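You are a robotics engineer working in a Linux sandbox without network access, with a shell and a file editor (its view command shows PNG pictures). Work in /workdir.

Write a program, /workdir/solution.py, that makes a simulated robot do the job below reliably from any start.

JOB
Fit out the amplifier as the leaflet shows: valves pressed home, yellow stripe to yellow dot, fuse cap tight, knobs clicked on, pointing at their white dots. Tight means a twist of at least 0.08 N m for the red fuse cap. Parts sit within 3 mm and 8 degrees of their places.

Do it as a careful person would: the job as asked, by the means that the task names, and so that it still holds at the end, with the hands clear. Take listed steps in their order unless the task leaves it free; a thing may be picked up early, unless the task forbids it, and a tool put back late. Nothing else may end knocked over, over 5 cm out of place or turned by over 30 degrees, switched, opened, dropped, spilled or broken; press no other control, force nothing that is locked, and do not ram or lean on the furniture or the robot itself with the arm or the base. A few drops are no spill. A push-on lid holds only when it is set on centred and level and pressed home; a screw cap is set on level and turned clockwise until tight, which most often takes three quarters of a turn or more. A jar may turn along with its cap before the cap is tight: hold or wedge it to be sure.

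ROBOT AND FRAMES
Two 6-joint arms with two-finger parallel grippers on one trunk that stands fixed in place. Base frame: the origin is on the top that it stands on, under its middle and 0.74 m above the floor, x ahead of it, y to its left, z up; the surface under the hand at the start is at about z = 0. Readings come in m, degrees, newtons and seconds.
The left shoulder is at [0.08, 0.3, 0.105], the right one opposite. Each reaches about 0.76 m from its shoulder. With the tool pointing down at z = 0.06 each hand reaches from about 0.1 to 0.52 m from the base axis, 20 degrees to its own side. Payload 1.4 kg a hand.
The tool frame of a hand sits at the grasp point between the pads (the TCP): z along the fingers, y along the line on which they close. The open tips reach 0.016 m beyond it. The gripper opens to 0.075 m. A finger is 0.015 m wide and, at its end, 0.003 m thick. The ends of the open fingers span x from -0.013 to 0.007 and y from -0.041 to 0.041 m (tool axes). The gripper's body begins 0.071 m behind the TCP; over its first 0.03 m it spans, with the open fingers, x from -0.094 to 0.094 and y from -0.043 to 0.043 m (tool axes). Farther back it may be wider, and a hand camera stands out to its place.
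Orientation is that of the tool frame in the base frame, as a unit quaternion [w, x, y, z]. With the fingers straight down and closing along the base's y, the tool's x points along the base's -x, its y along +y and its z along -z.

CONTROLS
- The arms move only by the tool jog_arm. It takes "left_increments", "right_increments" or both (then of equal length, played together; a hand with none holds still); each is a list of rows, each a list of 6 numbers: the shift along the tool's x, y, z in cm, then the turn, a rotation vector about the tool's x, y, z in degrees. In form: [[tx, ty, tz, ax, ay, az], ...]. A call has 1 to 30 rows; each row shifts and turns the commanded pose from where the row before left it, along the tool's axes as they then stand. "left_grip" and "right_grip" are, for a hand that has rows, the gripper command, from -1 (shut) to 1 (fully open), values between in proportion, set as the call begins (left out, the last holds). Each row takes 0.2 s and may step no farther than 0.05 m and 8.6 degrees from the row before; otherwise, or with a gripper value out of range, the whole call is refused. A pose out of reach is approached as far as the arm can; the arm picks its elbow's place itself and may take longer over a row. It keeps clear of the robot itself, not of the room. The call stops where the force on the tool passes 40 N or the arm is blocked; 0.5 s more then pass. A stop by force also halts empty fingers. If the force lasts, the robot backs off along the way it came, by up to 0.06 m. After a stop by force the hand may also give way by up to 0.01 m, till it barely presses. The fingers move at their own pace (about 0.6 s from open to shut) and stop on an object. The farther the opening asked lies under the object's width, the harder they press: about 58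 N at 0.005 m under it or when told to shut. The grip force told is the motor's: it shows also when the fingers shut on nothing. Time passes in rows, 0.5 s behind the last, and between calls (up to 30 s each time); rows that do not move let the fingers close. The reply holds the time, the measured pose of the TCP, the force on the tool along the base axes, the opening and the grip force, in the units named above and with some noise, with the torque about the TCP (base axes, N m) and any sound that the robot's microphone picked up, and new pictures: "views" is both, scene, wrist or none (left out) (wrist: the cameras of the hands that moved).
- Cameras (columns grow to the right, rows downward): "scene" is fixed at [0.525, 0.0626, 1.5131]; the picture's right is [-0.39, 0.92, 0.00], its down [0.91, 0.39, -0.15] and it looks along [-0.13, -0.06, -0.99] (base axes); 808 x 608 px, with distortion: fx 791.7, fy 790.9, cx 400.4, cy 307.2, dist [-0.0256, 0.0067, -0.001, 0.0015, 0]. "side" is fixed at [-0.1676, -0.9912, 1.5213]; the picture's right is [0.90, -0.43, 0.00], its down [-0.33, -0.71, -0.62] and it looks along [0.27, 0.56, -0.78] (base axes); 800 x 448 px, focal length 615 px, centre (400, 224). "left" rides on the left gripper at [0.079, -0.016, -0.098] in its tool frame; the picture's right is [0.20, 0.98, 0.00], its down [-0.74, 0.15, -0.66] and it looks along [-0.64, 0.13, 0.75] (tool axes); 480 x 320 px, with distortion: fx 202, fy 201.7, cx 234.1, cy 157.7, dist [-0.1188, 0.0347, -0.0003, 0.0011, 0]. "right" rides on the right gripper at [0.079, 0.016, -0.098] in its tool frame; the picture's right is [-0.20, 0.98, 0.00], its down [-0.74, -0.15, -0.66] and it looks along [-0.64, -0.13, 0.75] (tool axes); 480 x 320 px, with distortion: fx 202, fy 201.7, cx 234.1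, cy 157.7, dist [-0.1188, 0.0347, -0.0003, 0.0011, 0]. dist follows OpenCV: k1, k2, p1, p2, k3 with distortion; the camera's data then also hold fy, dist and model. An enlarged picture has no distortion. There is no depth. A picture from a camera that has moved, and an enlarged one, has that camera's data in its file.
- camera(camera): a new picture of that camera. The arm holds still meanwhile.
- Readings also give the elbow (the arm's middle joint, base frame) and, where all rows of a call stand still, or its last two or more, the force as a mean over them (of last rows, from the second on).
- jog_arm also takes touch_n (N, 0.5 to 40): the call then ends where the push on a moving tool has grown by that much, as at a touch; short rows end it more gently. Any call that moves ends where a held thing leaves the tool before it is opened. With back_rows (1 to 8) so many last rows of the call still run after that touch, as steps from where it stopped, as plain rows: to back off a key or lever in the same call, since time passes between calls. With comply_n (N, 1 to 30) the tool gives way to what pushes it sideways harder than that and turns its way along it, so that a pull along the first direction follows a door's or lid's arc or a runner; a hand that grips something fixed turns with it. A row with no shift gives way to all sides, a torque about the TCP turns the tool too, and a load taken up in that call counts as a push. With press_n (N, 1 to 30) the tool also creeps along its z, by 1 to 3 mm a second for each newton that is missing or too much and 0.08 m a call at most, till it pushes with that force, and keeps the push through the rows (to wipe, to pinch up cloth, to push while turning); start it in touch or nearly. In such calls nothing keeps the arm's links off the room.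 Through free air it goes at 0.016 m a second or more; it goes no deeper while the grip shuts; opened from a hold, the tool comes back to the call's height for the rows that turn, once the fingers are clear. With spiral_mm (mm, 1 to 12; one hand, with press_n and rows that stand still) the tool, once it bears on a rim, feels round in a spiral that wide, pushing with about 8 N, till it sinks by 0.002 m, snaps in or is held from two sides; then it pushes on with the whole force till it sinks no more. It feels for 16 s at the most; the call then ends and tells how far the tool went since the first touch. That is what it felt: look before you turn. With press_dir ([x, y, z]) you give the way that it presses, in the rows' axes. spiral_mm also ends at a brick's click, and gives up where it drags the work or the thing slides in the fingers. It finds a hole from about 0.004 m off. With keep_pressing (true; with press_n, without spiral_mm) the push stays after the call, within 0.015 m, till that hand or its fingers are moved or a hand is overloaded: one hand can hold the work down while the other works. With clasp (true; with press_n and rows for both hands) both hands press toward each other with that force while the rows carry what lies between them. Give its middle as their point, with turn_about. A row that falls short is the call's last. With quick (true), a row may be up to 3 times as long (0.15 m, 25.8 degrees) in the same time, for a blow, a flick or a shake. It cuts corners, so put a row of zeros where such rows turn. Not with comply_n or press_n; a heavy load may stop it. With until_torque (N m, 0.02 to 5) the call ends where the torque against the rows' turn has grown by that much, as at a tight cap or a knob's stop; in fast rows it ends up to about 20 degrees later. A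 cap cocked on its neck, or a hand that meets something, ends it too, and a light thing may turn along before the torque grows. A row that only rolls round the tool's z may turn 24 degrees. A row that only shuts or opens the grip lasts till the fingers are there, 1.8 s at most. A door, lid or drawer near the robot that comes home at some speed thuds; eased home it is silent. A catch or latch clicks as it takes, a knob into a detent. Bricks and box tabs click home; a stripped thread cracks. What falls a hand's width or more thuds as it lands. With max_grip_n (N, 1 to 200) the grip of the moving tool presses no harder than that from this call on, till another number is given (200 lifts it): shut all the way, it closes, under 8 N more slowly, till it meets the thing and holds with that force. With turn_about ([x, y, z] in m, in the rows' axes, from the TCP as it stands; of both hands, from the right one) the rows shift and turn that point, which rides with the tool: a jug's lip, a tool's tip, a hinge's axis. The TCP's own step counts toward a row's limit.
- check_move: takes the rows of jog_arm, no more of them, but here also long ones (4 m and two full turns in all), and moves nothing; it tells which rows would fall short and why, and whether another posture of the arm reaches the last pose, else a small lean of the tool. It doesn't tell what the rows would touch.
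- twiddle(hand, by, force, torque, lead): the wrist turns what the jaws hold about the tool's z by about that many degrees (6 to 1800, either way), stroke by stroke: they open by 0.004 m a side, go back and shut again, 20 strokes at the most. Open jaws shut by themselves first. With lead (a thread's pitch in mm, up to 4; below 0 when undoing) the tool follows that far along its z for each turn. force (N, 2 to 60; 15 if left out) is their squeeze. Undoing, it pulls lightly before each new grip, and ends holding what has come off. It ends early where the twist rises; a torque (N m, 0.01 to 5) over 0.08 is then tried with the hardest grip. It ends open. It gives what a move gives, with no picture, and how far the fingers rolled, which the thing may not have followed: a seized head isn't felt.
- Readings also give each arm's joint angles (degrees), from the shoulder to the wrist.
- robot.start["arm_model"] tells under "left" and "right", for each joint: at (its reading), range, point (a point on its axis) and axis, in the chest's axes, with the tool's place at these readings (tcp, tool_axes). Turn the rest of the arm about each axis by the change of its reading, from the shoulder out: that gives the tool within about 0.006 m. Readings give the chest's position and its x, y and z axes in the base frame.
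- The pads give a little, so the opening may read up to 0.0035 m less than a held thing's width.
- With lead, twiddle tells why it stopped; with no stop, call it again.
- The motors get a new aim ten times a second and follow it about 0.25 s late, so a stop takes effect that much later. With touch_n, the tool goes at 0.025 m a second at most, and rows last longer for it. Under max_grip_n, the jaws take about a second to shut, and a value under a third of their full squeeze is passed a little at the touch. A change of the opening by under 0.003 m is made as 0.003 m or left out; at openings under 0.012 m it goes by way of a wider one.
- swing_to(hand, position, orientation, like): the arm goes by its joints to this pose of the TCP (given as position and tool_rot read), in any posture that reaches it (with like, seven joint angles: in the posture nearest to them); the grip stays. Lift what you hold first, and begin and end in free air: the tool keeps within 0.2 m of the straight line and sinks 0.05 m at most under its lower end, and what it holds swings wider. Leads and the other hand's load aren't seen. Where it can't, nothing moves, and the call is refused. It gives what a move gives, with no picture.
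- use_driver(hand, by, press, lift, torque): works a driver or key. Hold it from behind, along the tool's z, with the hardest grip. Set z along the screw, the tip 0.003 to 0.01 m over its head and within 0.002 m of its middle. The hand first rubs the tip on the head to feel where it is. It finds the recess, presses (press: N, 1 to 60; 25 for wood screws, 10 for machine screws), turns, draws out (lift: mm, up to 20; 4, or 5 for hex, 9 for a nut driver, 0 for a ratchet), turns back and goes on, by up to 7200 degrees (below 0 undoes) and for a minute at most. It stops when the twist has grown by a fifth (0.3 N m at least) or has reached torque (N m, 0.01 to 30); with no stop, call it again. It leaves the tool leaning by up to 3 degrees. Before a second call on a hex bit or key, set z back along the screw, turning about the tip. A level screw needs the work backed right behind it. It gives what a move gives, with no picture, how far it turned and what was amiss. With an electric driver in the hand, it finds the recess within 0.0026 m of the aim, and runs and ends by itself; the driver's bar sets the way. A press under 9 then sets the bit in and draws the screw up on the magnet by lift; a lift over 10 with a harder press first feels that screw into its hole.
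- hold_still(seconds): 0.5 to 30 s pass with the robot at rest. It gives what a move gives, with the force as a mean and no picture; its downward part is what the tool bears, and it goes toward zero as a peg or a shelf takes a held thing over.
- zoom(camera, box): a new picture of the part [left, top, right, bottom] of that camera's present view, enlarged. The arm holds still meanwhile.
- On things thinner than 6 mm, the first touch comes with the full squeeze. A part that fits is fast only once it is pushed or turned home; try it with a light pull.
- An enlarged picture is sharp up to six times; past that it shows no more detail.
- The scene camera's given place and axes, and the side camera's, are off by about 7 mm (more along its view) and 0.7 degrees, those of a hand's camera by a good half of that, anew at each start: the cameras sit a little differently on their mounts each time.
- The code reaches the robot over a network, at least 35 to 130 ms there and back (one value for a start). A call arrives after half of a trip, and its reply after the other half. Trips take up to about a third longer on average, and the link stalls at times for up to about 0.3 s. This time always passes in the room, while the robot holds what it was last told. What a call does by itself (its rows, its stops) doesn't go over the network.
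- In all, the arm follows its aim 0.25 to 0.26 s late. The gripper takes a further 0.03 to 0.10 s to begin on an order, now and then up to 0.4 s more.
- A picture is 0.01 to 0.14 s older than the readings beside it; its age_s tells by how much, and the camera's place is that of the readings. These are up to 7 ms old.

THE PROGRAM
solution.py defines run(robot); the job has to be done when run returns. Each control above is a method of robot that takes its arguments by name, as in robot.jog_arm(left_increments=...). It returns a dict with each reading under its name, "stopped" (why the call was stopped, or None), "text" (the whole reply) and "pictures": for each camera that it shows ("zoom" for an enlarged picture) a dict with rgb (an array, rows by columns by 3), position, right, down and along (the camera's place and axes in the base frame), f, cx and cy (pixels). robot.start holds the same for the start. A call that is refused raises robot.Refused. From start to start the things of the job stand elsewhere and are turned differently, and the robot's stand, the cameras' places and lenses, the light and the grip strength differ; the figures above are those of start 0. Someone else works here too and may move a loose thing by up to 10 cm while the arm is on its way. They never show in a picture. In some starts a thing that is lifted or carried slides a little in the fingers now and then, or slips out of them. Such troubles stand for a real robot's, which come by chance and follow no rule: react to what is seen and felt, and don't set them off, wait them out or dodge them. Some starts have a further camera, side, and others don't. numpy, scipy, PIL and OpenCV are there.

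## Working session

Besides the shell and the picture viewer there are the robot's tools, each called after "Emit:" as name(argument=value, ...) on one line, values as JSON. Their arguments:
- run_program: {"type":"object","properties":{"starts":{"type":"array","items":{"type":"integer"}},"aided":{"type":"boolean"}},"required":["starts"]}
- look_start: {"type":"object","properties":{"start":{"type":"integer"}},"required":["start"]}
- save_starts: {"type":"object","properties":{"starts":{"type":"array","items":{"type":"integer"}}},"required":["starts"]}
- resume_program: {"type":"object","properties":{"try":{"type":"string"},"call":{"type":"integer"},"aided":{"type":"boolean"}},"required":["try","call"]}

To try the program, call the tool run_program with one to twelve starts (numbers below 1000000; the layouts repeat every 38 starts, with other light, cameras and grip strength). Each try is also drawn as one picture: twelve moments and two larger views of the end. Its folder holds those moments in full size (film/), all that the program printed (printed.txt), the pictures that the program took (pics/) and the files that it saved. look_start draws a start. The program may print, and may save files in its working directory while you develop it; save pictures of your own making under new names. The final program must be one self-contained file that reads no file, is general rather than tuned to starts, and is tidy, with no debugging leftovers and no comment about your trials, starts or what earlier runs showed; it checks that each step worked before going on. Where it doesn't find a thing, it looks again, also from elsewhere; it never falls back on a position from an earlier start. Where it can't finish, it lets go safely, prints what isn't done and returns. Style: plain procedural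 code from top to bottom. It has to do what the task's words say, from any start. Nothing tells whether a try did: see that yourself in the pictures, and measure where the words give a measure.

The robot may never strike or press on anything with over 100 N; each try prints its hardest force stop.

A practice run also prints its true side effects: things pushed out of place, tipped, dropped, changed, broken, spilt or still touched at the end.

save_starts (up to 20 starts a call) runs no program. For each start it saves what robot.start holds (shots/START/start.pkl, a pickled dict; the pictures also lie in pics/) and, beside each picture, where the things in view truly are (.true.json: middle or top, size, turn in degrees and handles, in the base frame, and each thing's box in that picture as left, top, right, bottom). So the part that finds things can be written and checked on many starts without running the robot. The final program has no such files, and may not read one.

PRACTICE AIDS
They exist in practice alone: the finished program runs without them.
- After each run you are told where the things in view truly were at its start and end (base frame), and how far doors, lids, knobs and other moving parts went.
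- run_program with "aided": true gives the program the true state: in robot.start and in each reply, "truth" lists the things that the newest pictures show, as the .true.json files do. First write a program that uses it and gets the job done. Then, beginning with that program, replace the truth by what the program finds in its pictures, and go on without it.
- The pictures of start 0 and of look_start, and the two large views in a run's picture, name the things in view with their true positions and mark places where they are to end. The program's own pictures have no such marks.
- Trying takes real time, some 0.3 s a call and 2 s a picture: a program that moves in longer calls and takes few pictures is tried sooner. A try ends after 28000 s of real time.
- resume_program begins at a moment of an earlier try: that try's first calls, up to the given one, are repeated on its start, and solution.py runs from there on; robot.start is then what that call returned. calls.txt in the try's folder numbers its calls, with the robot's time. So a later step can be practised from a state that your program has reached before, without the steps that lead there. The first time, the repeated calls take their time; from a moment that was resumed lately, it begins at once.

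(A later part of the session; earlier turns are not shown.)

```bash
cd /workdir && cat src/a_geometry.py src/b_world.py
```

```text
"""Fit out the valve amplifier as its leaflet shows.

The chassis is the measuring standard: the fixed cameras and both arms are
calibrated against its sockets, and all poses (4x4 matrices, metres) live in
the frame that results.  Each part is then found, picked up, set down and
gripped anew where its final grip is out of reach, fitted, and checked.
"""
from types import SimpleNamespace

import cv2
import numpy as np
from scipy import ndimage
from scipy.optimize import least_squares
from scipy.spatial import ConvexHull
from scipy.spatial.transform import Rotation

MM = 0.001
DEG = np.pi / 180
UP = np.array([0.0, 0.0, 1.0])

S = SimpleNamespace()  # what is known of the robot and the table during a run


class Setback(Exception):
    """A step did not work out; the caller looks again and tries anew."""


# ---------------------------------------------------------------- poses

def turn(axis, angle):
    """Rotation(s) about the x (0), y (1) or z (2) axis."""
    angle = np.asarray(angle, float)
    i, j = (axis + 1) % 3, (axis + 2) % 3
    pose = np.zeros(angle.shape + (4, 4))
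    pose[..., axis, axis] = pose[..., 3, 3] = 1
    pose[..., i, i] = pose[..., j, j] = np.cos(angle)
    pose[..., j, i] = np.sin(angle)
    pose[..., i, j] = -pose[..., j, i]
    return pose


def shift(vector):
    vector = np.asarray(vector, float)
    pose = np.tile(np.eye(4), vector.shape[:-1] + (1, 1))
    pose[..., :3, 3] = vector
    return pose


def lifted(pose, height):
    return shift(np.multiply.outer(height, UP)) @ pose


def inverse(pose):
    result = pose.copy()
    result[..., :3, :3] = np.swapaxes(pose[..., :3, :3], -1, -2)
    result[..., :3, 3] = -(result[..., :3, :3] @ pose[..., :3, 3:])[..., 0]
    return result


def carry(pose, points):
    """Points (m, 3) moved by one pose or by many."""
    points = np.asarray(points, float)
    moved = np.atleast_2d(points) @ np.swapaxes(pose[..., :3, :3], -1, -2) + pose[..., None, :3, 3]
    return moved[..., 0, :] if points.ndim == 1 else moved


def from_vector(vector):
    """Pose from a shift and a rotation vector."""
    pose = shift(vector[..., :3])
    pose[..., :3, :3] = Rotation.from_rotvec(vector[..., 3:]).as_matrix()
    return pose


def to_vector(pose):
    return np.concatenate([pose[..., :3, 3], Rotation.from_matrix(pose[..., :3, :3]).as_rotvec()], -1)


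def length(vector):
    return np.linalg.norm(vector, axis=-1)


def unit(vector):
    return vector / np.maximum(length(vector), 1e-12)[..., None]


def wrap(angle):
    return (angle + np.pi) % (2 * np.pi) - np.pi


def heading(pose):
    return np.arctan2(pose[..., 1, 0], pose[..., 0, 0])


def lean(pose):
    """Angle between a pose's z axis and the vertical."""
    return np.arccos(np.clip(pose[..., 2, 2], -1, 1))


def upright(pose):
    """The pose with its lean taken out by the shortest turn."""
    axis = unit(np.cross(pose[:3, 2], UP) + [1e-12, 0, 0])
    result = from_vector(np.r_[0, 0, 0, axis * lean(pose)]) @ pose
    result[:3, 3] = pose[:3, 3]
    return result


def lattice(*axes):
    """All combinations of the given coordinates, one per row."""
    return np.stack(np.meshgrid(*axes, indexing="ij"), -1).reshape(-1, len(axes))


# ---------------------------------------------------------------- arm kinematics

SIDE = {"left": 1.0, "right": -1.0}
OTHER = {"left": "right", "right": "left"}
UPPER_ARM, FOREARM, WRIST = 0.264, np.array([0.245, 0.0, 0.06]), 0.074
FLANGE = turn(1, np.pi / 2) @ shift([0.044, 0.0, 0.1663])
STIFFNESS = np.array([80.0, 80.0, 80.0, 10.0, 10.0, 10.0])  # N m / rad
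LINK_MASS = np.array([1.47, 0.98, 0.87, 0.7])
JOINT_AXIS = (2, 1, 1, 1, 2, 0)
LOW = np.array([-148, -88, -88, -88, -88, -118]) * DEG
HIGH = np.array([148, 118, 85, 88, 88, 118]) * DEG


def shoulder(hand):
    return np.array([0.06, 0.3 * SIDE[hand], 0.105])


def link_frames(hand, joints):
    """Nominal frames of the six joints, then of the tool."""
    steps = (shoulder(hand), [0.02, 0, 0], [0, 0, UPPER_ARM], FOREARM, [WRIST, 0, 0], [0, 0, 0])
    frames = [np.eye(4)]
    for k, step in enumerate(steps):
        frames.append(frames[-1] @ shift(step) @ turn(JOINT_AXIS[k], joints[..., k]))
    return frames[1:] + [frames[-1] @ FLANGE]


def nominal_joints(hand, pose):
    """Joint angles for a tool pose, and whether the arm is long enough for it."""
    wrist = pose @ inverse(FLANGE)
    reach = wrist[..., :3, 3] - shoulder(hand)
    swing = np.arctan2(reach[..., 1], reach[..., 0])
    axes = turn(2, -swing) @ wrist
    pitch = np.arctan2(-axes[..., 2, 0], axes[..., 0, 0])
    out = np.hypot(reach[..., 0], reach[..., 1]) - 0.02 - WRIST * np.cos(pitch)
    up = reach[..., 2] + WRIST * np.sin(pitch)
    span, fore = np.hypot(out, up), length(FOREARM)
    at_shoulder = (UPPER_ARM ** 2 + span ** 2 - fore ** 2) / (2 * UPPER_ARM * span)
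    at_elbow = (span ** 2 - UPPER_ARM ** 2 - fore ** 2) / (2 * UPPER_ARM * fore)
    second = np.arctan2(out, up) - np.arccos(np.clip(at_shoulder, -1, 1))
    third = np.arccos(np.clip(at_elbow, -1, 1)) - np.arctan2(FOREARM[0], FOREARM[2])
    joints = np.stack([swing, second, third, wrap(pitch - second - third),
                       np.arcsin(np.clip(axes[..., 1, 0], -1, 1)),
                       np.arctan2(-axes[..., 1, 2], axes[..., 1, 1])], -1)
    return joints, np.abs(at_elbow) < 1


def joint_torques(frames, point, force):
    """Torque about each joint of a force that acts at a point."""
    return np.stack([(np.cross(point - frame[..., :3, 3], force) * frame[..., :3, axis]).sum(-1)
                     for frame, axis in zip(frames, JOINT_AXIS)], -1)


def gravity_torques(hand, joints):
    frames = link_frames(hand, joints)
    origin = [frame[..., :3, 3] for frame in frames]
    centres = ((origin[1] + origin[2]) / 2, (origin[2] + origin[3]) / 2, origin[4],
               carry(frames[6], [-0.044, 0, -0.1]))
    return sum(joint_torques(frames, centre, -9.8 * mass * UP) * (np.arange(6) <= last)
               for centre, mass, last in zip(centres, LINK_MASS, (1, 2, 3, 5)))


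def true_frames(hand, joints, errors=None):
    """Where the links truly are at these joint readings.

    `errors` has four rows: joint zeros, joint sag per N m, the pose error of
    the arm's base, and that of the camera's mount.
    """
    zero, sag, base, _ = S.arm[hand].errors if errors is None else errors
    base = shift(shoulder(hand)) @ from_vector(base) @ shift(-shoulder(hand))
    return [base @ frame for frame in link_frames(hand, joints + zero + sag * gravity_torques(hand, joints))]


def tool_at(hand, joints):
    return true_frames(hand, joints)[6]


def joints_for(hand, pose):
    """Joint readings at which the tool truly has a pose, and their room to the joint limits."""
    zero, sag, base, _ = S.arm[hand].errors
    base = shift(shoulder(hand)) @ from_vector(base) @ shift(-shoulder(hand))
    joints, reached = nominal_joints(hand, inverse(base) @ pose)
    joints = joints - zero - sag * gravity_torques(hand, joints - zero)
    straight = joints[..., 2] + np.arctan2(FOREARM[0], FOREARM[2]) - 12 * DEG
    room = np.minimum(np.minimum(joints - LOW, HIGH - joints).min(-1), straight)
    return joints, np.where(reached, room, -1.0)


# ---------------------------------------------------------------- shapes

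# The chassis frame has x along the long side and y toward the transformers.
PLATE, SOCKET_TOP, HOLDER_TOP, SHAFT_TOP = 52 * MM, 66 * MM, 74 * MM, 68 * MM
SOCKETS = np.array([[x, y, SOCKET_TOP / MM] for x, y in
                    ((-124, 6), (-66, 6), (-8, 6), (50, 6), (118, 6), (-124, -58), (-60, -58))]) * MM
HOLDER = np.array([-4 * MM, -58 * MM, HOLDER_TOP])
SHAFTS = np.array([[x, -58, SHAFT_TOP / MM] for x in (44, 85, 126)]) * MM
YELLOW_DOTS = SOCKETS - [0, 13.5 * MM, 0]
WHITE_DOTS = np.array([[x, -39 * MM, PLATE] for x in SHAFTS[:, 0]])
BLOCK_TOP = 18 * MM
HOLES = {"large block": lattice((-33, 33), (-70, 0, 70), [18]) * MM, "small block": np.array([[-27, 0, 18]]) * MM}
FUSE_HOLE = np.array([33, 0, 18]) * MM


def box(x, y, z, rounding=0.0):
    """A solid from its spans in mm; `rounding` rounds its upright edges."""
    spans = np.array([x, y, z]) * MM
    return spans.mean(1), (spans[:, 1] - spans[:, 0]) / 2, rounding * MM


def rod(radius, bottom, top, x=0.0, y=0.0):
    return box((x - radius, x + radius), (y - radius, y + radius), (bottom, top), radius)


SOLIDS = {
    "tall": [rod(16, 0, 22), rod(14.5, 22, 91), rod(10, -13, 0)],
    "short": [rod(16, 0, 22), rod(14, 22, 58), rod(10, -13, 0)],
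    "fat": [rod(16, 0, 102), rod(19.5, 32, 80), rod(22, 44, 70), rod(10, -13, 0)],
    "can": [rod(19.5, 0, 79)],
    "fuse": [rod(3, 0, 32)],
    "cap": [rod(13, 0, 26)],
    "knob": [rod(12, 0, 18)],
    "large block": [box((-60, 60), (-100, 100), (0, 18))],
    "small block": [box((-56, 56), (-28, 28), (0, 18))],
    "chassis": ([box((-164, 164), (-112, 112), (0, PLATE / MM + 2)), rod(8, 0, HOLDER_TOP / MM, *HOLDER[:2] / MM)]
                + [box(x, (50, 105), (0, 104), 5) for x in ((-144, -72), (-56, 16), (54, 143))]
                + [rod(17, 0, z, x, y) for x, y, z in SOCKETS / MM]
                + [rod(3, 0, z, x, y) for x, y, z in SHAFTS / MM]),
    "leaflet": [box((-220, 220), (-10, 305), (-120, 8))],
    "mast": [rod(60, 0, 80), rod(45, 0, 900)],
    "pedestal": [rod(38, -105, 35), box((-40, 40), (-100, 100), (-105, -97))],
    "upper arm": [box((-32, 32), (-42, 42), (-32, 300), 15)],
    "forearm": [box((-35, 40), (-40, 40), (-35, 90), 10), box((0, 215), (-34, 34), (25, 92), 10)],
    "hand": [box((-105, 100), (-65, 65), (-280, 20), 30)],
}


def thing(kind, pose, **more):
    return SimpleNamespace(kind=kind, pose=pose, **more)


def solid_distance(solids, points):
    """Signed distance of points from a set of solids."""
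    nearest = np.inf
    for centre, half, rounding in solids:
        x, y, z = (np.abs(points[..., k] - centre[k]) - half[k] for k in range(3))
        x, y = x + rounding, y + rounding
        flat = np.hypot(np.maximum(x, 0), np.maximum(y, 0)) + np.minimum(np.maximum(x, y), 0) - rounding
        solid = np.hypot(np.maximum(flat, 0), np.maximum(z, 0)) + np.minimum(np.maximum(flat, z), 0)
        nearest = np.minimum(nearest, solid)
    return nearest


def corners(item):
    return carry(item.pose, np.concatenate([centre + half * lattice((-1, 1), (-1, 1), (-1, 1))
                                            for centre, half, _ in SOLIDS[item.kind]]))


def gap(points, radii, things, table=0.0):
    """Least gap between each set of balls (n, m, 3) and the things or the table, up to 5 cm."""
    flat = points.reshape(-1, 3)
    x, y, z = np.ascontiguousarray(flat.T)
    nearest = z - table
    for item in things:
        hull = corners(item)
        low, high = hull.min(0) - 0.05 - radii.max(), hull.max(0) + 0.05 + radii.max()
        near = np.flatnonzero((x > low[0]) & (x < high[0]) & (y > low[1]) & (y < high[1]) & (z < high[2]))
        if len(near):
            found = solid_distance(SOLIDS[item.kind], carry(inverse(item.pose), flat[near]))
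            nearest[near] = np.minimum(nearest[near], found)
    return np.minimum((nearest.reshape(points.shape[:-1]) - radii).min(-1), 0.05)


def finger_back(z):
    """The x of a finger's slanting edge at this z, both in mm in the tool frame."""
    return np.interp(z, (-52, -36, -10, 16), (-93, -55, -30, -6))


def finger_balls(opening):
    """Rows of x, y, z and radius that outline the fingers in the tool frame."""
    rows = []
    for z in (16.5, 11, 5, -2, -10, -18, -26, -35, -44, -53):
        radius = np.interp(z, (-43, -25, -10, 16), (10, 6, 3, 1.5))
        front, back = 6.5 - radius, finger_back(z) + radius
        for x in np.linspace(front, back, int((front - back) / (4 + 1.2 * radius)) + 2):
            rows += [(x, side * (opening / MM / 2 + radius), z, radius) for side in (-1, 1)]
    return np.array(rows) * MM


def body_balls(hand):
    """Balls that outline the rest of the gripper and its camera."""
    rows = [(x, y, -72, 14) for x in (-82, -57, -32, -6) for y in (-32, -11, 11, 32)]
    rows += [(-44, 0, z, 32) for z in (-105, -135, -165)] + [(-80, 0, -96, 18)]
    rows += [(x, -SIDE[hand] * x / 5, -117 + x / 10, 8) for x in (0, 15, 30, 45, 60)]
    return np.array(rows + [(87, -18 * SIDE[hand], -108, 21)]) * MM


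def part_balls(kind):
    """Balls that outline a round part in its own frame."""
    rows = []
    for centre, half, radius in SOLIDS[kind]:
        rim = min(radius, 5 * MM)
        for z in np.linspace(rim - half[2], half[2] - rim, int(half[2] / (8 * MM)) + 2) + centre[2]:
            rows += [(*(radius - rim) * np.array([np.cos(a), np.sin(a)]), z, rim) for a in np.arange(8) * np.pi / 4]
    return np.array(rows)


ARM_BALLS = {1: [(0, 0, z, 42) for z in (150, 205, 264)],
             2: [(x, 0, 60, 38) for x in (40, 85, 130, 175, 215, 245)],
             3: [(37, 0, 0, 36), (74, 0, 0, 34), (74, 0, 42, 34)]}


def arm_things(hand):
    frames = true_frames(hand, S.arm[hand].joints)
    return [thing("upper arm", frames[1]), thing("forearm", frames[2]), thing("hand", frames[6])]


def fixed_things():
    """The robot's mast and the pedestals of its arms."""
    pedestals = [shift(shoulder(hand) + S.arm[hand].errors[2, :3]) for hand in SIDE]
    middle = np.mean([S.arm[hand].errors[2, :3] for hand in SIDE], 0)
    return [thing("mast", shift(middle))] + [thing("pedestal", pose) for pose in pedestals]


def clearance(hand, joints, balls, things):
    """Least gap to the things and to the arm itself at each row of joint readings.

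    `balls` is what rides on the tool besides the gripper's body: fingers and load.
    """
    frames = true_frames(hand, joints)
    balls = np.vstack([balls, body_balls(hand)])
    at_tool = carry(frames[6], balls[:, :3])
    links = [np.array(ARM_BALLS[k]) * MM for k in ARM_BALLS]
    points = np.concatenate([at_tool] + [carry(frames[k], link[:, :3]) for k, link in zip(ARM_BALLS, links)], -2)
    room = gap(points, np.concatenate([balls[:, 3]] + [link[:, 3] for link in links]), things + fixed_things())
    for kind, frame in (("upper arm", frames[1]), ("forearm", frames[2])):
        own = solid_distance(SOLIDS[kind], carry(inverse(frame) @ frames[6], balls[:, :3])) - balls[:, 3]
        room = np.where(own.min(-1) < 8 * MM, -0.01, room)
    return room
```

```bash
cd /workdir && cat src/c_motion.py src/d_cameras.py src/y_setup.py
```

```text
# ---------------------------------------------------------------- moving

def read_pose(reply, hand):
    pose = shift(reply[hand + "_position"])
    pose[:3, :3] = Rotation.from_quat(reply[hand + "_tool_rot"], scalar_first=True).as_matrix()
    return pose


def take_in(reply):
    for hand, arm in S.arm.items():
        arm.joints = nominal_joints(hand, read_pose(reply, hand))[0]
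        arm.opening = reply[hand + "_grip_width"]
    S.reply = reply


def tool(hand):
    return tool_at(hand, S.arm[hand].joints)


def subdivided(start, end, step):
    """Joint rows from just after `start` to `end`, none farther apart than `step`."""
    return np.linspace(start, end, int(np.abs(end - start).max() / step) + 2)[1:]


def row_poses(hand, start, end, pace):
    """Nominal tool poses, one per row, along a straight line in joint space."""
    poses = link_frames(hand, np.vstack([start, subdivided(start, end, 0.25 * DEG)]))[6]
    steps = to_vector(inverse(poses[:-1]) @ poses[1:])
    effort = np.maximum(length(steps[:, :3]) / 0.04, length(steps[:, 3:]) / (7.5 * DEG))
    effort = np.r_[0, np.cumsum(np.maximum(effort, np.abs(end - start).max() / len(steps) / (9 * DEG)))] / pace
    shares = np.interp(np.linspace(0, effort[-1], int(effort[-1]) + 2)[1:], effort, np.linspace(0, 1, len(effort)))
    return list(link_frames(hand, start + shares[:, None] * (end - start))[6])


def send(hand, aims, pace=1.0, **options):
    """Lead the commanded joints through these aims; a repeated aim makes a pause."""
    arm = S.arm[hand]
    poses = [link_frames(hand, arm.aim)[6]]
    for start, end in zip([arm.aim] + list(aims), aims):
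        poses += row_poses(hand, start, end, pace)
    poses = np.array(poses)
    rows = (to_vector(inverse(poses[:-1]) @ poses[1:]) * np.repeat([100, 1 / DEG], 3)).tolist()
    arm.aim = np.array(aims[-1])
    for first in range(0, len(rows), 30):
        take_in(S.robot.jog_arm(**{hand + "_increments": rows[first:first + 30]}, **options))
        if S.reply["stopped"]:
            reason = S.reply["stopped"]
            ease(hand)
            raise Setback(f"the {hand} arm stopped: {reason}")


def ease(hand):
    """Command the pose that the arm has got to, so that it presses no more."""
    S.arm[hand].aim = S.arm[hand].joints
    take_in(S.robot.swing_to(hand=hand, position=S.reply[hand + "_position"],
                             orientation=S.reply[hand + "_tool_rot"]))


def set_jaws(hand, opening, force=200):
    arm = S.arm[hand]
    arm.asked = opening
    send(hand, [arm.aim], **{hand + "_grip": float(np.clip(opening / 0.0375 - 1, -1, 1))}, max_grip_n=force)


def load_balls(hand):
    """Balls for the fingers as they stand and for what they hold."""
    arm = S.arm[hand]
    balls = finger_balls(max(arm.opening, arm.asked))
    if arm.held:
        load = part_balls(arm.held.kind)
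        balls = np.vstack([balls, np.c_[carry(arm.hold, load[:, :3]), load[:, 3]]])
    return balls


def obstacles(hand, *spared):
    spared = spared + tuple(arm.held for arm in S.arm.values())
    return [item for item in S.things if not any(item is other for other in spared)] + arm_things(OTHER[hand])


def plan_path(hand, start, end, margin):
    """Joint waypoints that keep a margin to everything, by growing trees from both ends."""
    balls, things = load_balls(hand), obstacles(hand)
    ends = np.array([start, end])
    at_ends = clearance(hand, ends, balls, things) - 2 * MM
    weights = np.array([1.0, 1.0, 0.8, 0.5, 0.4, 0.3])

    def free_part(a, b):
        rows = subdivided(a * weights, b * weights, 1.2 * DEG) / weights
        from_ends = length((rows[:, None] - ends) * weights)
        needed = np.minimum(margin, (at_ends + 0.05 * from_ends).min(1))
        blocked = np.flatnonzero(clearance(hand, rows, balls, things) < needed)
        return rows[:max(blocked[0] - 1, 0)] if len(blocked) else rows, not len(blocked)

    def grow(tree, target):
        parent = length((np.array([node for node, _ in tree]) - target) * weights).argmin()
        rows, reached = free_part(tree[parent][0], target)
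        if len(rows):
            tree.append((rows[-1], parent))
        return len(rows) > 0, reached

    def branch(tree):
        nodes, index = [], len(tree) - 1
        while index is not None:
            node, index = tree[index]
            nodes.append(node)
        return nodes

    if free_part(start, end)[1]:
        return [end]
    trees = [(start, None)], [(end, None)]
    for attempt in range(1500):
        one, other = trees[attempt % 2], trees[1 - attempt % 2]
        spread = min(8 + attempt / 2, 60) * DEG
        target = one[0][0] + S.random.uniform(0, 0.6) * (other[0][0] - one[0][0]) + S.random.normal(0, spread, 6)
        target = np.clip(target, LOW + 4 * DEG, HIGH - 4 * DEG)
        target[2] = max(target[2], -60 * DEG)
        if grow(one, target)[0] and grow(other, one[-1][0])[1]:
            break
    else:
        raise Setback(f"no free path for the {hand} arm")
    path = branch(trees[0])[::-1] + branch(trees[1])[1:]
    for _ in range(30):
        i, j = np.sort(S.random.uniform(0, len(path) - 1, 2))
        a, b = (path[int(k)] + k % 1 * (path[int(k) + 1] - path[int(k)]) for k in (i, j))
        if int(i) < int(j) and free_part(a, b)[1]:
            path = path[:int(i) + 1] + [a, b] + path[int(j) + 1:]
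    kept = [0]
    while kept[-1] < len(path) - 1:
        kept.append(next(k for k in range(len(path) - 1, kept[-1], -1)
                         if k == kept[-1] + 1 or free_part(path[kept[-1]], path[k])[1]))
    return [path[k] for k in kept[1:]]


def travel(hand, joints, margin=0.025):
    """Go to these joint readings round whatever is in the way."""
    path = plan_path(hand, S.arm[hand].aim, joints, margin)
    send(hand, np.repeat(path, 2, axis=0))


def between(start, end, step=0.012):
    """Poses along a straight line from just after `start` to `end`."""
    change = to_vector(inverse(start) @ end)
    count = int(max(length(change[:3]) / step, length(change[3:]) / (4 * DEG))) + 2
    return start @ from_vector(np.linspace(0, 1, count)[1:, None] * change)


def glide(hand, pose, pace=0.3):
    """Move the tool along a straight line."""
    arm = S.arm[hand]
    joints, room = joints_for(hand, between(tool(hand), pose))
    if room.min() < -0.5 * DEG:
        raise Setback(f"a pose is out of the {hand} arm's reach")
    send(hand, joints + np.clip(arm.aim - arm.joints, -0.5 * DEG, 0.5 * DEG), pace)


def steer(hand, pose, point=(0.0, 0.0, 0.0), tolerance=0.7 * MM):
    """Correct the tool's pose till a point on it is in place, the height counting less."""
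    arm, wanted = S.arm[hand], joints_for(hand, pose)[0]
    for _ in range(6):
        if length((carry(tool(hand), point) - carry(pose, point)) * [1, 1, 0.5]) < tolerance:
            break
        send(hand, [arm.aim + 0.8 * (wanted - arm.joints)])


def bearing(hand, pose, point, force, twist=0.0):
    """The joint aim with which the tool, held up at this pose, presses down at a point and twists about the vertical."""
    joints = joints_for(hand, pose)[0]
    frames = true_frames(hand, joints)
    upward = np.array([frame[2, axis] for frame, axis in zip(frames, JOINT_AXIS)])
    return joints + (joint_torques(frames, carry(pose, point), -force * UP) + twist * upward) / STIFFNESS


# ---------------------------------------------------------------- cameras

def stated_pose(picture):
    axes = np.stack([picture["right"], picture["down"], picture["along"]], 1)
    pose = shift(picture["position"])
    pose[:3, :3] = Rotation.from_matrix(axes).as_matrix()
    return pose


def hand_camera(hand, joints, errors=None):
    errors = S.arm[hand].errors if errors is None else errors
    return true_frames(hand, joints, errors)[6] @ S.arm[hand].mount @ from_vector(errors[3])


def camera_pose(camera):
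    return S.scene_pose if camera == "scene" else hand_camera(camera, S.arm[camera].joints)


def raw_pixels(camera, pose, points):
    """Where points fall in a camera's plain, distorted picture."""
    lens = S.lens[camera]
    local = carry(inverse(pose), points)
    flat = local[..., :2] / np.maximum(local[..., 2:], 1e-3)
    square = np.minimum((flat ** 2).sum(-1, keepdims=True), 3.0)
    k1, k2 = lens.get("dist", (0, 0))[:2]
    return flat * (1 + k1 * square + k2 * square ** 2) * lens["f"] + [lens["cx"], lens["cy"]]


def picture_size(camera):
    return np.array(S.lens[camera]["rgb"].shape[1::-1])


def in_frame(camera, pose, points, border=10):
    pixels = raw_pixels(camera, pose, points)
    return ((pixels > border) & (pixels < picture_size(camera) - border)).all(-1)


def around(points, border):
    """Points that enclose the given ones with a border."""
    return (np.atleast_2d(points)[:, None] + border * np.vstack([np.eye(3), -np.eye(3)])).reshape(-1, 3)


def look(camera, points=None):
    """An undistorted picture that is enlarged to just show these points."""
    size = picture_size(camera)
    middle, half = size / 2, size / 2
    if points is not None:
        pixels = np.clip(raw_pixels(camera, camera_pose(camera), points), 0, size)
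        half = half * np.clip(((np.ptp(pixels, axis=0) + 6) / size).max(), 1 / 6, 1)
        middle = np.clip((pixels.min(0) + pixels.max(0)) / 2, half, size - half)
    picture = S.robot.zoom(camera=camera, box=[int(round(v)) for v in np.r_[middle - half, middle + half]])
    return as_view(camera, picture["pictures"]["zoom"])


def as_view(camera, picture):
    view = SimpleNamespace(camera=camera, rgb=picture["rgb"].astype(np.float32), f=picture["f"],
                           centre=np.array([picture["cx"], picture["cy"]]) - 0.5, pose=S.scene_pose,
                           size=np.array(picture["rgb"].shape[1::-1]), colours={})
    if camera != "scene":
        view.joints = nominal_joints(camera, stated_pose(picture) @ inverse(S.arm[camera].mount))[0]
        view.pose = hand_camera(camera, view.joints)
    view.robot = robot_balls(view)
    return view


def project(view, points, pose=None):
    local = carry(inverse(view.pose if pose is None else pose), points)
    return local[..., :2] / np.maximum(local[..., 2:], 1e-3) * view.f + view.centre


def sample(view, points, image=None):
    """The picture's values at world points (..., 3); NaN outside the picture."""
    image = view.rgb if image is None else image
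    pixels = np.clip(project(view, points.reshape(-1, 3)), -9, 9999).astype(np.float32)
    padded = np.resize(pixels, (len(pixels) // 1000 + 1, 1000, 2))
    values = cv2.remap(image, padded, None, cv2.INTER_LINEAR, borderValue=(np.nan,) * 3)
    return values.reshape((-1,) + image.shape[2:])[:len(pixels)].reshape(points.shape[:-1] + image.shape[2:])


def plane_points(pose, half, step):
    """A grid on the x-y plane of a pose; the first index runs along x."""
    xs, ys = (np.arange(-round(h / step), round(h / step) + 1) * step for h in np.broadcast_to(half, 2))
    return carry(pose, lattice(xs, ys, [0.0])).reshape(len(xs), len(ys), 3)


def ring_mean(image, inner, outer):
    """Mean of an image over a ring (radii in cells) round each cell, leaving out NaN."""
    radius = np.hypot(*np.mgrid[-int(outer):int(outer) + 1, -int(outer):int(outer) + 1])
    ring = ((radius >= inner) & (radius <= outer)).astype(np.float32)
    known = cv2.filter2D(np.isfinite(image).astype(np.float32), -1, ring)
    return np.where(known > 0.5 * ring.sum(), cv2.filter2D(np.nan_to_num(image), -1, ring) / (known + 1e-6), np.nan)


def peak(image):
    """Place (to a fraction of a cell) and value of an image's maximum; no value on its border."""
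    i, j = np.unravel_index(image.argmax(), image.shape)
    if not (0 < i < image.shape[0] - 1 and 0 < j < image.shape[1] - 1):
        return np.array([i, j]), -np.inf
    lines = image[i - 1:i + 2, j], image[i, j - 1:j + 2]
    return np.array([i, j]) + [(a - c) / min(2 * (a - 2 * b + c), -1e-9) for a, b, c in lines], image[i, j]


# ---------------------------------------------------------------- the chassis as a measuring standard

def socket_pattern(view, guess, reach, turns, scales=(1.0,)):
    """Search round a guessed chassis pose for the seven white sockets.

    Returns the best chassis pose and, for each socket that shows, its number and pixel.
    """
    step, span = 2 * MM, 80
    points = plane_points(lifted(guess, SOCKET_TOP), reach + span * step, step)
    white = np.log(sample(view, points, view.rgb.min(2)) + 10)
    rim = ring_mean(white, 5.5, 7)
    response = np.nan_to_num(np.minimum(rim - ring_mean(white, 10, 12), 3 * (rim - ring_mean(white, 0, 5))))
    response = np.clip(response, 0, 0.5)
    wide, size = ndimage.gaussian_filter(response, 1), len(response) - 2 * span
    best = (-1.0,)
    for angle, scale in lattice(turns, scales):
        cells = np.rint(carry(turn(2, angle), SOCKETS)[:, :2] * scale / step).astype(int) + span
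        total = sum(wide[i:i + size, j:j + size] for i, j in cells)
        if total.max() > best[0]:
            best = total.max(), angle, cells, np.array(np.unravel_index(total.argmax(), total.shape))
    _, angle, cells, corner = best
    found = []
    for number, (i, j) in enumerate(cells + corner):
        place, value = peak(wide[i - 4:i + 5, j - 4:j + 5])
        if value > 0.1:
            found.append((number, project(view, points[int(i - 3.5 + place[0]), int(j - 3.5 + place[1])])))
    return guess @ shift(np.r_[(corner - size // 2) * step, 0]) @ turn(2, angle), found


MARKS = np.vstack([SOCKETS, YELLOW_DOTS, WHITE_DOTS])


def measure_marks(view, chassis, reach):
    """Number and pixel of each ring of pin holes and each dot that shows near its place."""
    step = MM / 4
    flat = plane_points(np.eye(4), 12 * MM, step)
    holes = carry(turn(2, (22.5 + 45 * np.arange(8)) * DEG), np.array([8.7 * MM, 0, 0]))
    ring = cv2.GaussianBlur(np.float32(length(flat[:, :, None] - holes).min(2) > 1.3 * MM), (0, 0), 1.5)
    band = np.float32(np.abs(length(flat) - 9 * MM) < 2.4 * MM)
    dot = cv2.GaussianBlur(np.float32(length(flat) < 2 * MM), (0, 0), 1.5)[35:-35, 35:-35]
    grey, yellow = view.rgb.mean(2), view.rgb @ np.float32([1, 1, -2])
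    found = []
    for number, mark in enumerate(MARKS):
        template, image, mask, needed = ((ring, grey, band, 0.6) if number < 7 else
                                         (dot, yellow if number < 14 else grey, None, 0.8))
        patch = sample(view, plane_points(chassis @ shift(mark), len(template) // 2 * step + reach, step), image)
        if np.isfinite(patch).all() and np.ptp(patch) > 30:
            match = cv2.matchTemplate(patch, template, cv2.TM_CCOEFF_NORMED, mask=mask)
            place, value = peak(np.nan_to_num(match, posinf=0, neginf=0))
            if value > needed:
                found.append((number, project(view, carry(chassis, mark + np.r_[place - len(match) // 2, 0] * step))))
    return found


def resect(view, chassis, found, doubt):
    """The camera pose from which the marks fall on their pixels, its covariance, and the marks that agree."""
    marks, pixels = carry(chassis, MARKS[[number for number, _ in found]]), np.array([pixel for _, pixel in found])
    noise = 0.15 + 0.06 * MM * view.f / length(marks - view.pose[:3, 3]).mean()

    def misfit(change):
        return np.r_[(project(view, marks, view.pose @ from_vector(change)) - pixels).ravel() / noise,
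                     change / np.repeat(doubt, 3)]

    fit = least_squares(misfit, np.zeros(6), loss="soft_l1", x_scale=0.01)
    agreeing = (length(fit.fun[:-6].reshape(-1, 2)) < 4).sum()
    return view.pose @ from_vector(fit.x), np.linalg.inv(fit.jac.T @ fit.jac), agreeing


def locate_camera(view, chassis, doubt):
    """Pose of a view as the chassis tells it, with its covariance; None if too little shows."""
    _, found = socket_pattern(view, chassis, 0.07, np.arange(-8, 9) * DEG, (0.9, 0.95, 1.0, 1.05, 1.1))
    trial = SimpleNamespace(**vars(view))
    for reach in (4 * MM, 2.5 * MM, 1.5 * MM, None):
        if len(found) < 4:
            return None
        trial.pose, covariance, agreeing = resect(view, chassis, found, doubt)
        found = measure_marks(trial, chassis, reach) if reach else found
    return (trial.pose, covariance) if agreeing >= 10 else None


def chassis_from(view, guess, reach):
    """The level chassis pose that a view shows, taking the view's own pose as right."""
    chassis, _ = socket_pattern(view, guess, reach, np.arange(0, 360, 2) * DEG)
    for _ in range(2):
        located = locate_camera(view, chassis, (0.01, 0.7 * DEG))
        if located is None:
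            return None
        seen = view.pose @ inverse(located[0]) @ chassis
        ray = seen[:3, 3] - view.pose[:3, 3]
        chassis = shift(seen[:3, 3] - ray * seen[2, 3] / ray[2]) @ turn(2, heading(seen))
    return chassis


def find_leaflet(view):
    """Pose of the leaflet's sloping face: the whitest patch of its size."""
    white = cv2.GaussianBlur(np.log(view.rgb.min(2) + 10), (0, 0), 1.5)
    edge = np.linspace(-1, 1, 15)
    rim = np.vstack([lattice(edge, (-1, 1), [0]), lattice((-1, 1), edge, [0])])
    inside, outside = (rim * [0.21 + d, 0.1485 + d, 0] + [0, 0.1485, 0] for d in (-0.008, 0.012))
    x, y, angle = lattice(np.arange(0.4, 0.8, 0.008), np.arange(-0.6, 0.4, 0.008), np.arange(-8, 9, 4) * DEG).T
    poses = shift(np.c_[x, y, 0 * x]) @ turn(2, angle - np.pi / 2) @ turn(0, 60 * DEG)
    inner, outer = (sample(view, carry(poses, points), white) for points in (inside, outside))
    bright = inner > np.percentile(white, 80)
    return poses[np.nan_to_num(np.clip(inner - outer, -0.2, 0.2) * bright).sum(1).argmax()]


# ---------------------------------------------------------------- calibration

USUAL_ERRORS = np.array([np.zeros(6), [0, 0.04, 0.07, 0.3, 0.75, 0.5], [0, 0, 0, 0, -1.1, 0], np.zeros(6)]) * DEG
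ERROR_SPREAD = np.array([np.full(6, 3 * DEG), np.array([0.01, 0.04, 0.05, 0.2, 0.5, 0.5]) * DEG,
                         np.repeat([0.02, 1 * DEG], 3), np.repeat([0.005, 0.4 * DEG], 3)])


def fit_arm(hand):
    """Fit the arm's errors to all camera poses located so far; returns each pose's misfit."""
    arm = S.arm[hand]
    joints, seen, covariance = (np.array(column) for column in zip(*arm.sightings))
    play = np.diag(np.repeat([0.4 * MM, 0.08 * DEG], 3) ** 2)
    weight = np.linalg.inv(np.linalg.cholesky(covariance + play))

    def misfit(scaled):
        errors = USUAL_ERRORS + scaled.reshape(4, 6) * ERROR_SPREAD
        return np.r_[(weight @ to_vector(inverse(seen) @ hand_camera(hand, joints, errors))[..., None]).ravel(), scaled]

    fit = least_squares(misfit, ((arm.errors - USUAL_ERRORS) / ERROR_SPREAD).ravel(), loss="soft_l1", f_scale=2.0)
    arm.errors = USUAL_ERRORS + fit.x.reshape(4, 6) * ERROR_SPREAD
    return length(fit.fun[:-24].reshape(-1, 6))


def viewpoints(hand, target, distances, steepest=0.0, flattest=45 * DEG, count=6000):
    """Random joint readings at which the hand's camera has a point well ahead of the fingers."""
    slant, azimuth, roll, distance, ahead = S.random.uniform(
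        (steepest, -np.pi, -np.pi, distances[0], 8 * DEG), (flattest, np.pi, np.pi, distances[1], 22 * DEG), (count, 5)).T
    cameras = (shift(target) @ turn(2, azimuth) @ turn(1, np.pi - slant) @ turn(2, roll)
               @ shift(np.multiply.outer(-distance, UP)) @ turn(0, -ahead))
    joints, room = joints_for(hand, cameras @ inverse(S.arm[hand].mount))
    return joints[(room > 6 * DEG) & (np.abs(joints[:, 4]) < 70 * DEG)]


def calibrate(hand):
    """Look at the chassis from many postures and fit the arm's errors."""
    arm = S.arm[hand]
    set_jaws(hand, 0.0, 5)
    marks = carry(S.chassis.pose, MARKS)
    choices = viewpoints(hand, marks.mean(0), (0.2, 0.33))
    cameras = hand_camera(hand, choices)
    free = clearance(hand, choices, load_balls(hand), obstacles(hand)) > 0.045
    choices = choices[free & in_frame(hand, cameras, marks, 20).all(1) & (tool_at(hand, choices)[:, 2, 3] > 0.16)]
    weights = np.array([2, 2, 2, 1, 1, 0.7])
    chosen = [choices[hand_camera(hand, choices)[:, 2, 3].argmax()]]
    while len(chosen) < S.views:
        chosen.append(choices[length((choices[:, None] - chosen) * weights).min(1).argmax()])
    joints = chosen.pop(0)
    while True:
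        travel(hand, joints, 0.04)
        settled = len(arm.sightings) > 2
        view = look(hand, around(marks, 0.015 if settled else 0.05))
        located = locate_camera(view, S.chassis.pose, (0.03, 5 * DEG))
        if located:
            arm.sightings.append((view.joints, *located))
            misfits = fit_arm(hand)
        if not chosen:
            break
        joints = chosen.pop(length(np.array(chosen) - joints).argmin())
    return misfits


# ---------------------------------------------------------------- the job

def set_up(robot):
    S.robot, S.things, S.random = robot, [], np.random.default_rng(0)
    S.lens = robot.start["pictures"]
    S.scene_pose = stated_pose(S.lens["scene"])
    S.arm = {hand: SimpleNamespace(errors=USUAL_ERRORS.copy(), sightings=[], held=None, asked=0.075,
                                   mount=inverse(read_pose(robot.start, hand))
                                   @ stated_pose(robot.start["pictures"][hand])) for hand in SIDE}
    take_in(robot.start)
    for arm in S.arm.values():
        arm.aim = arm.joints


def parked(hand, swing=100):
    return np.array([swing * SIDE[hand], -15, 10, 75, 0, 0]) * DEG


def rise(hand):
    """Lift the hand from among the parts at the start and swing it out of the way."""
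    aim = S.arm[hand].aim
    pose, swing = link_frames(hand, aim)[6], turn(2, aim[0])
    aims = []
    for share in np.linspace(0.2, 1, 5):
        raised = swing @ turn(1, -35 * DEG * share) @ inverse(swing) @ pose
        raised[:3, 3] = pose[:3, 3] + 0.13 * share * UP
        aims.append(nominal_joints(hand, raised)[0])
    send(hand, aims + [np.r_[aim[0], parked(hand)[1:]], parked(hand), parked(hand)])
```

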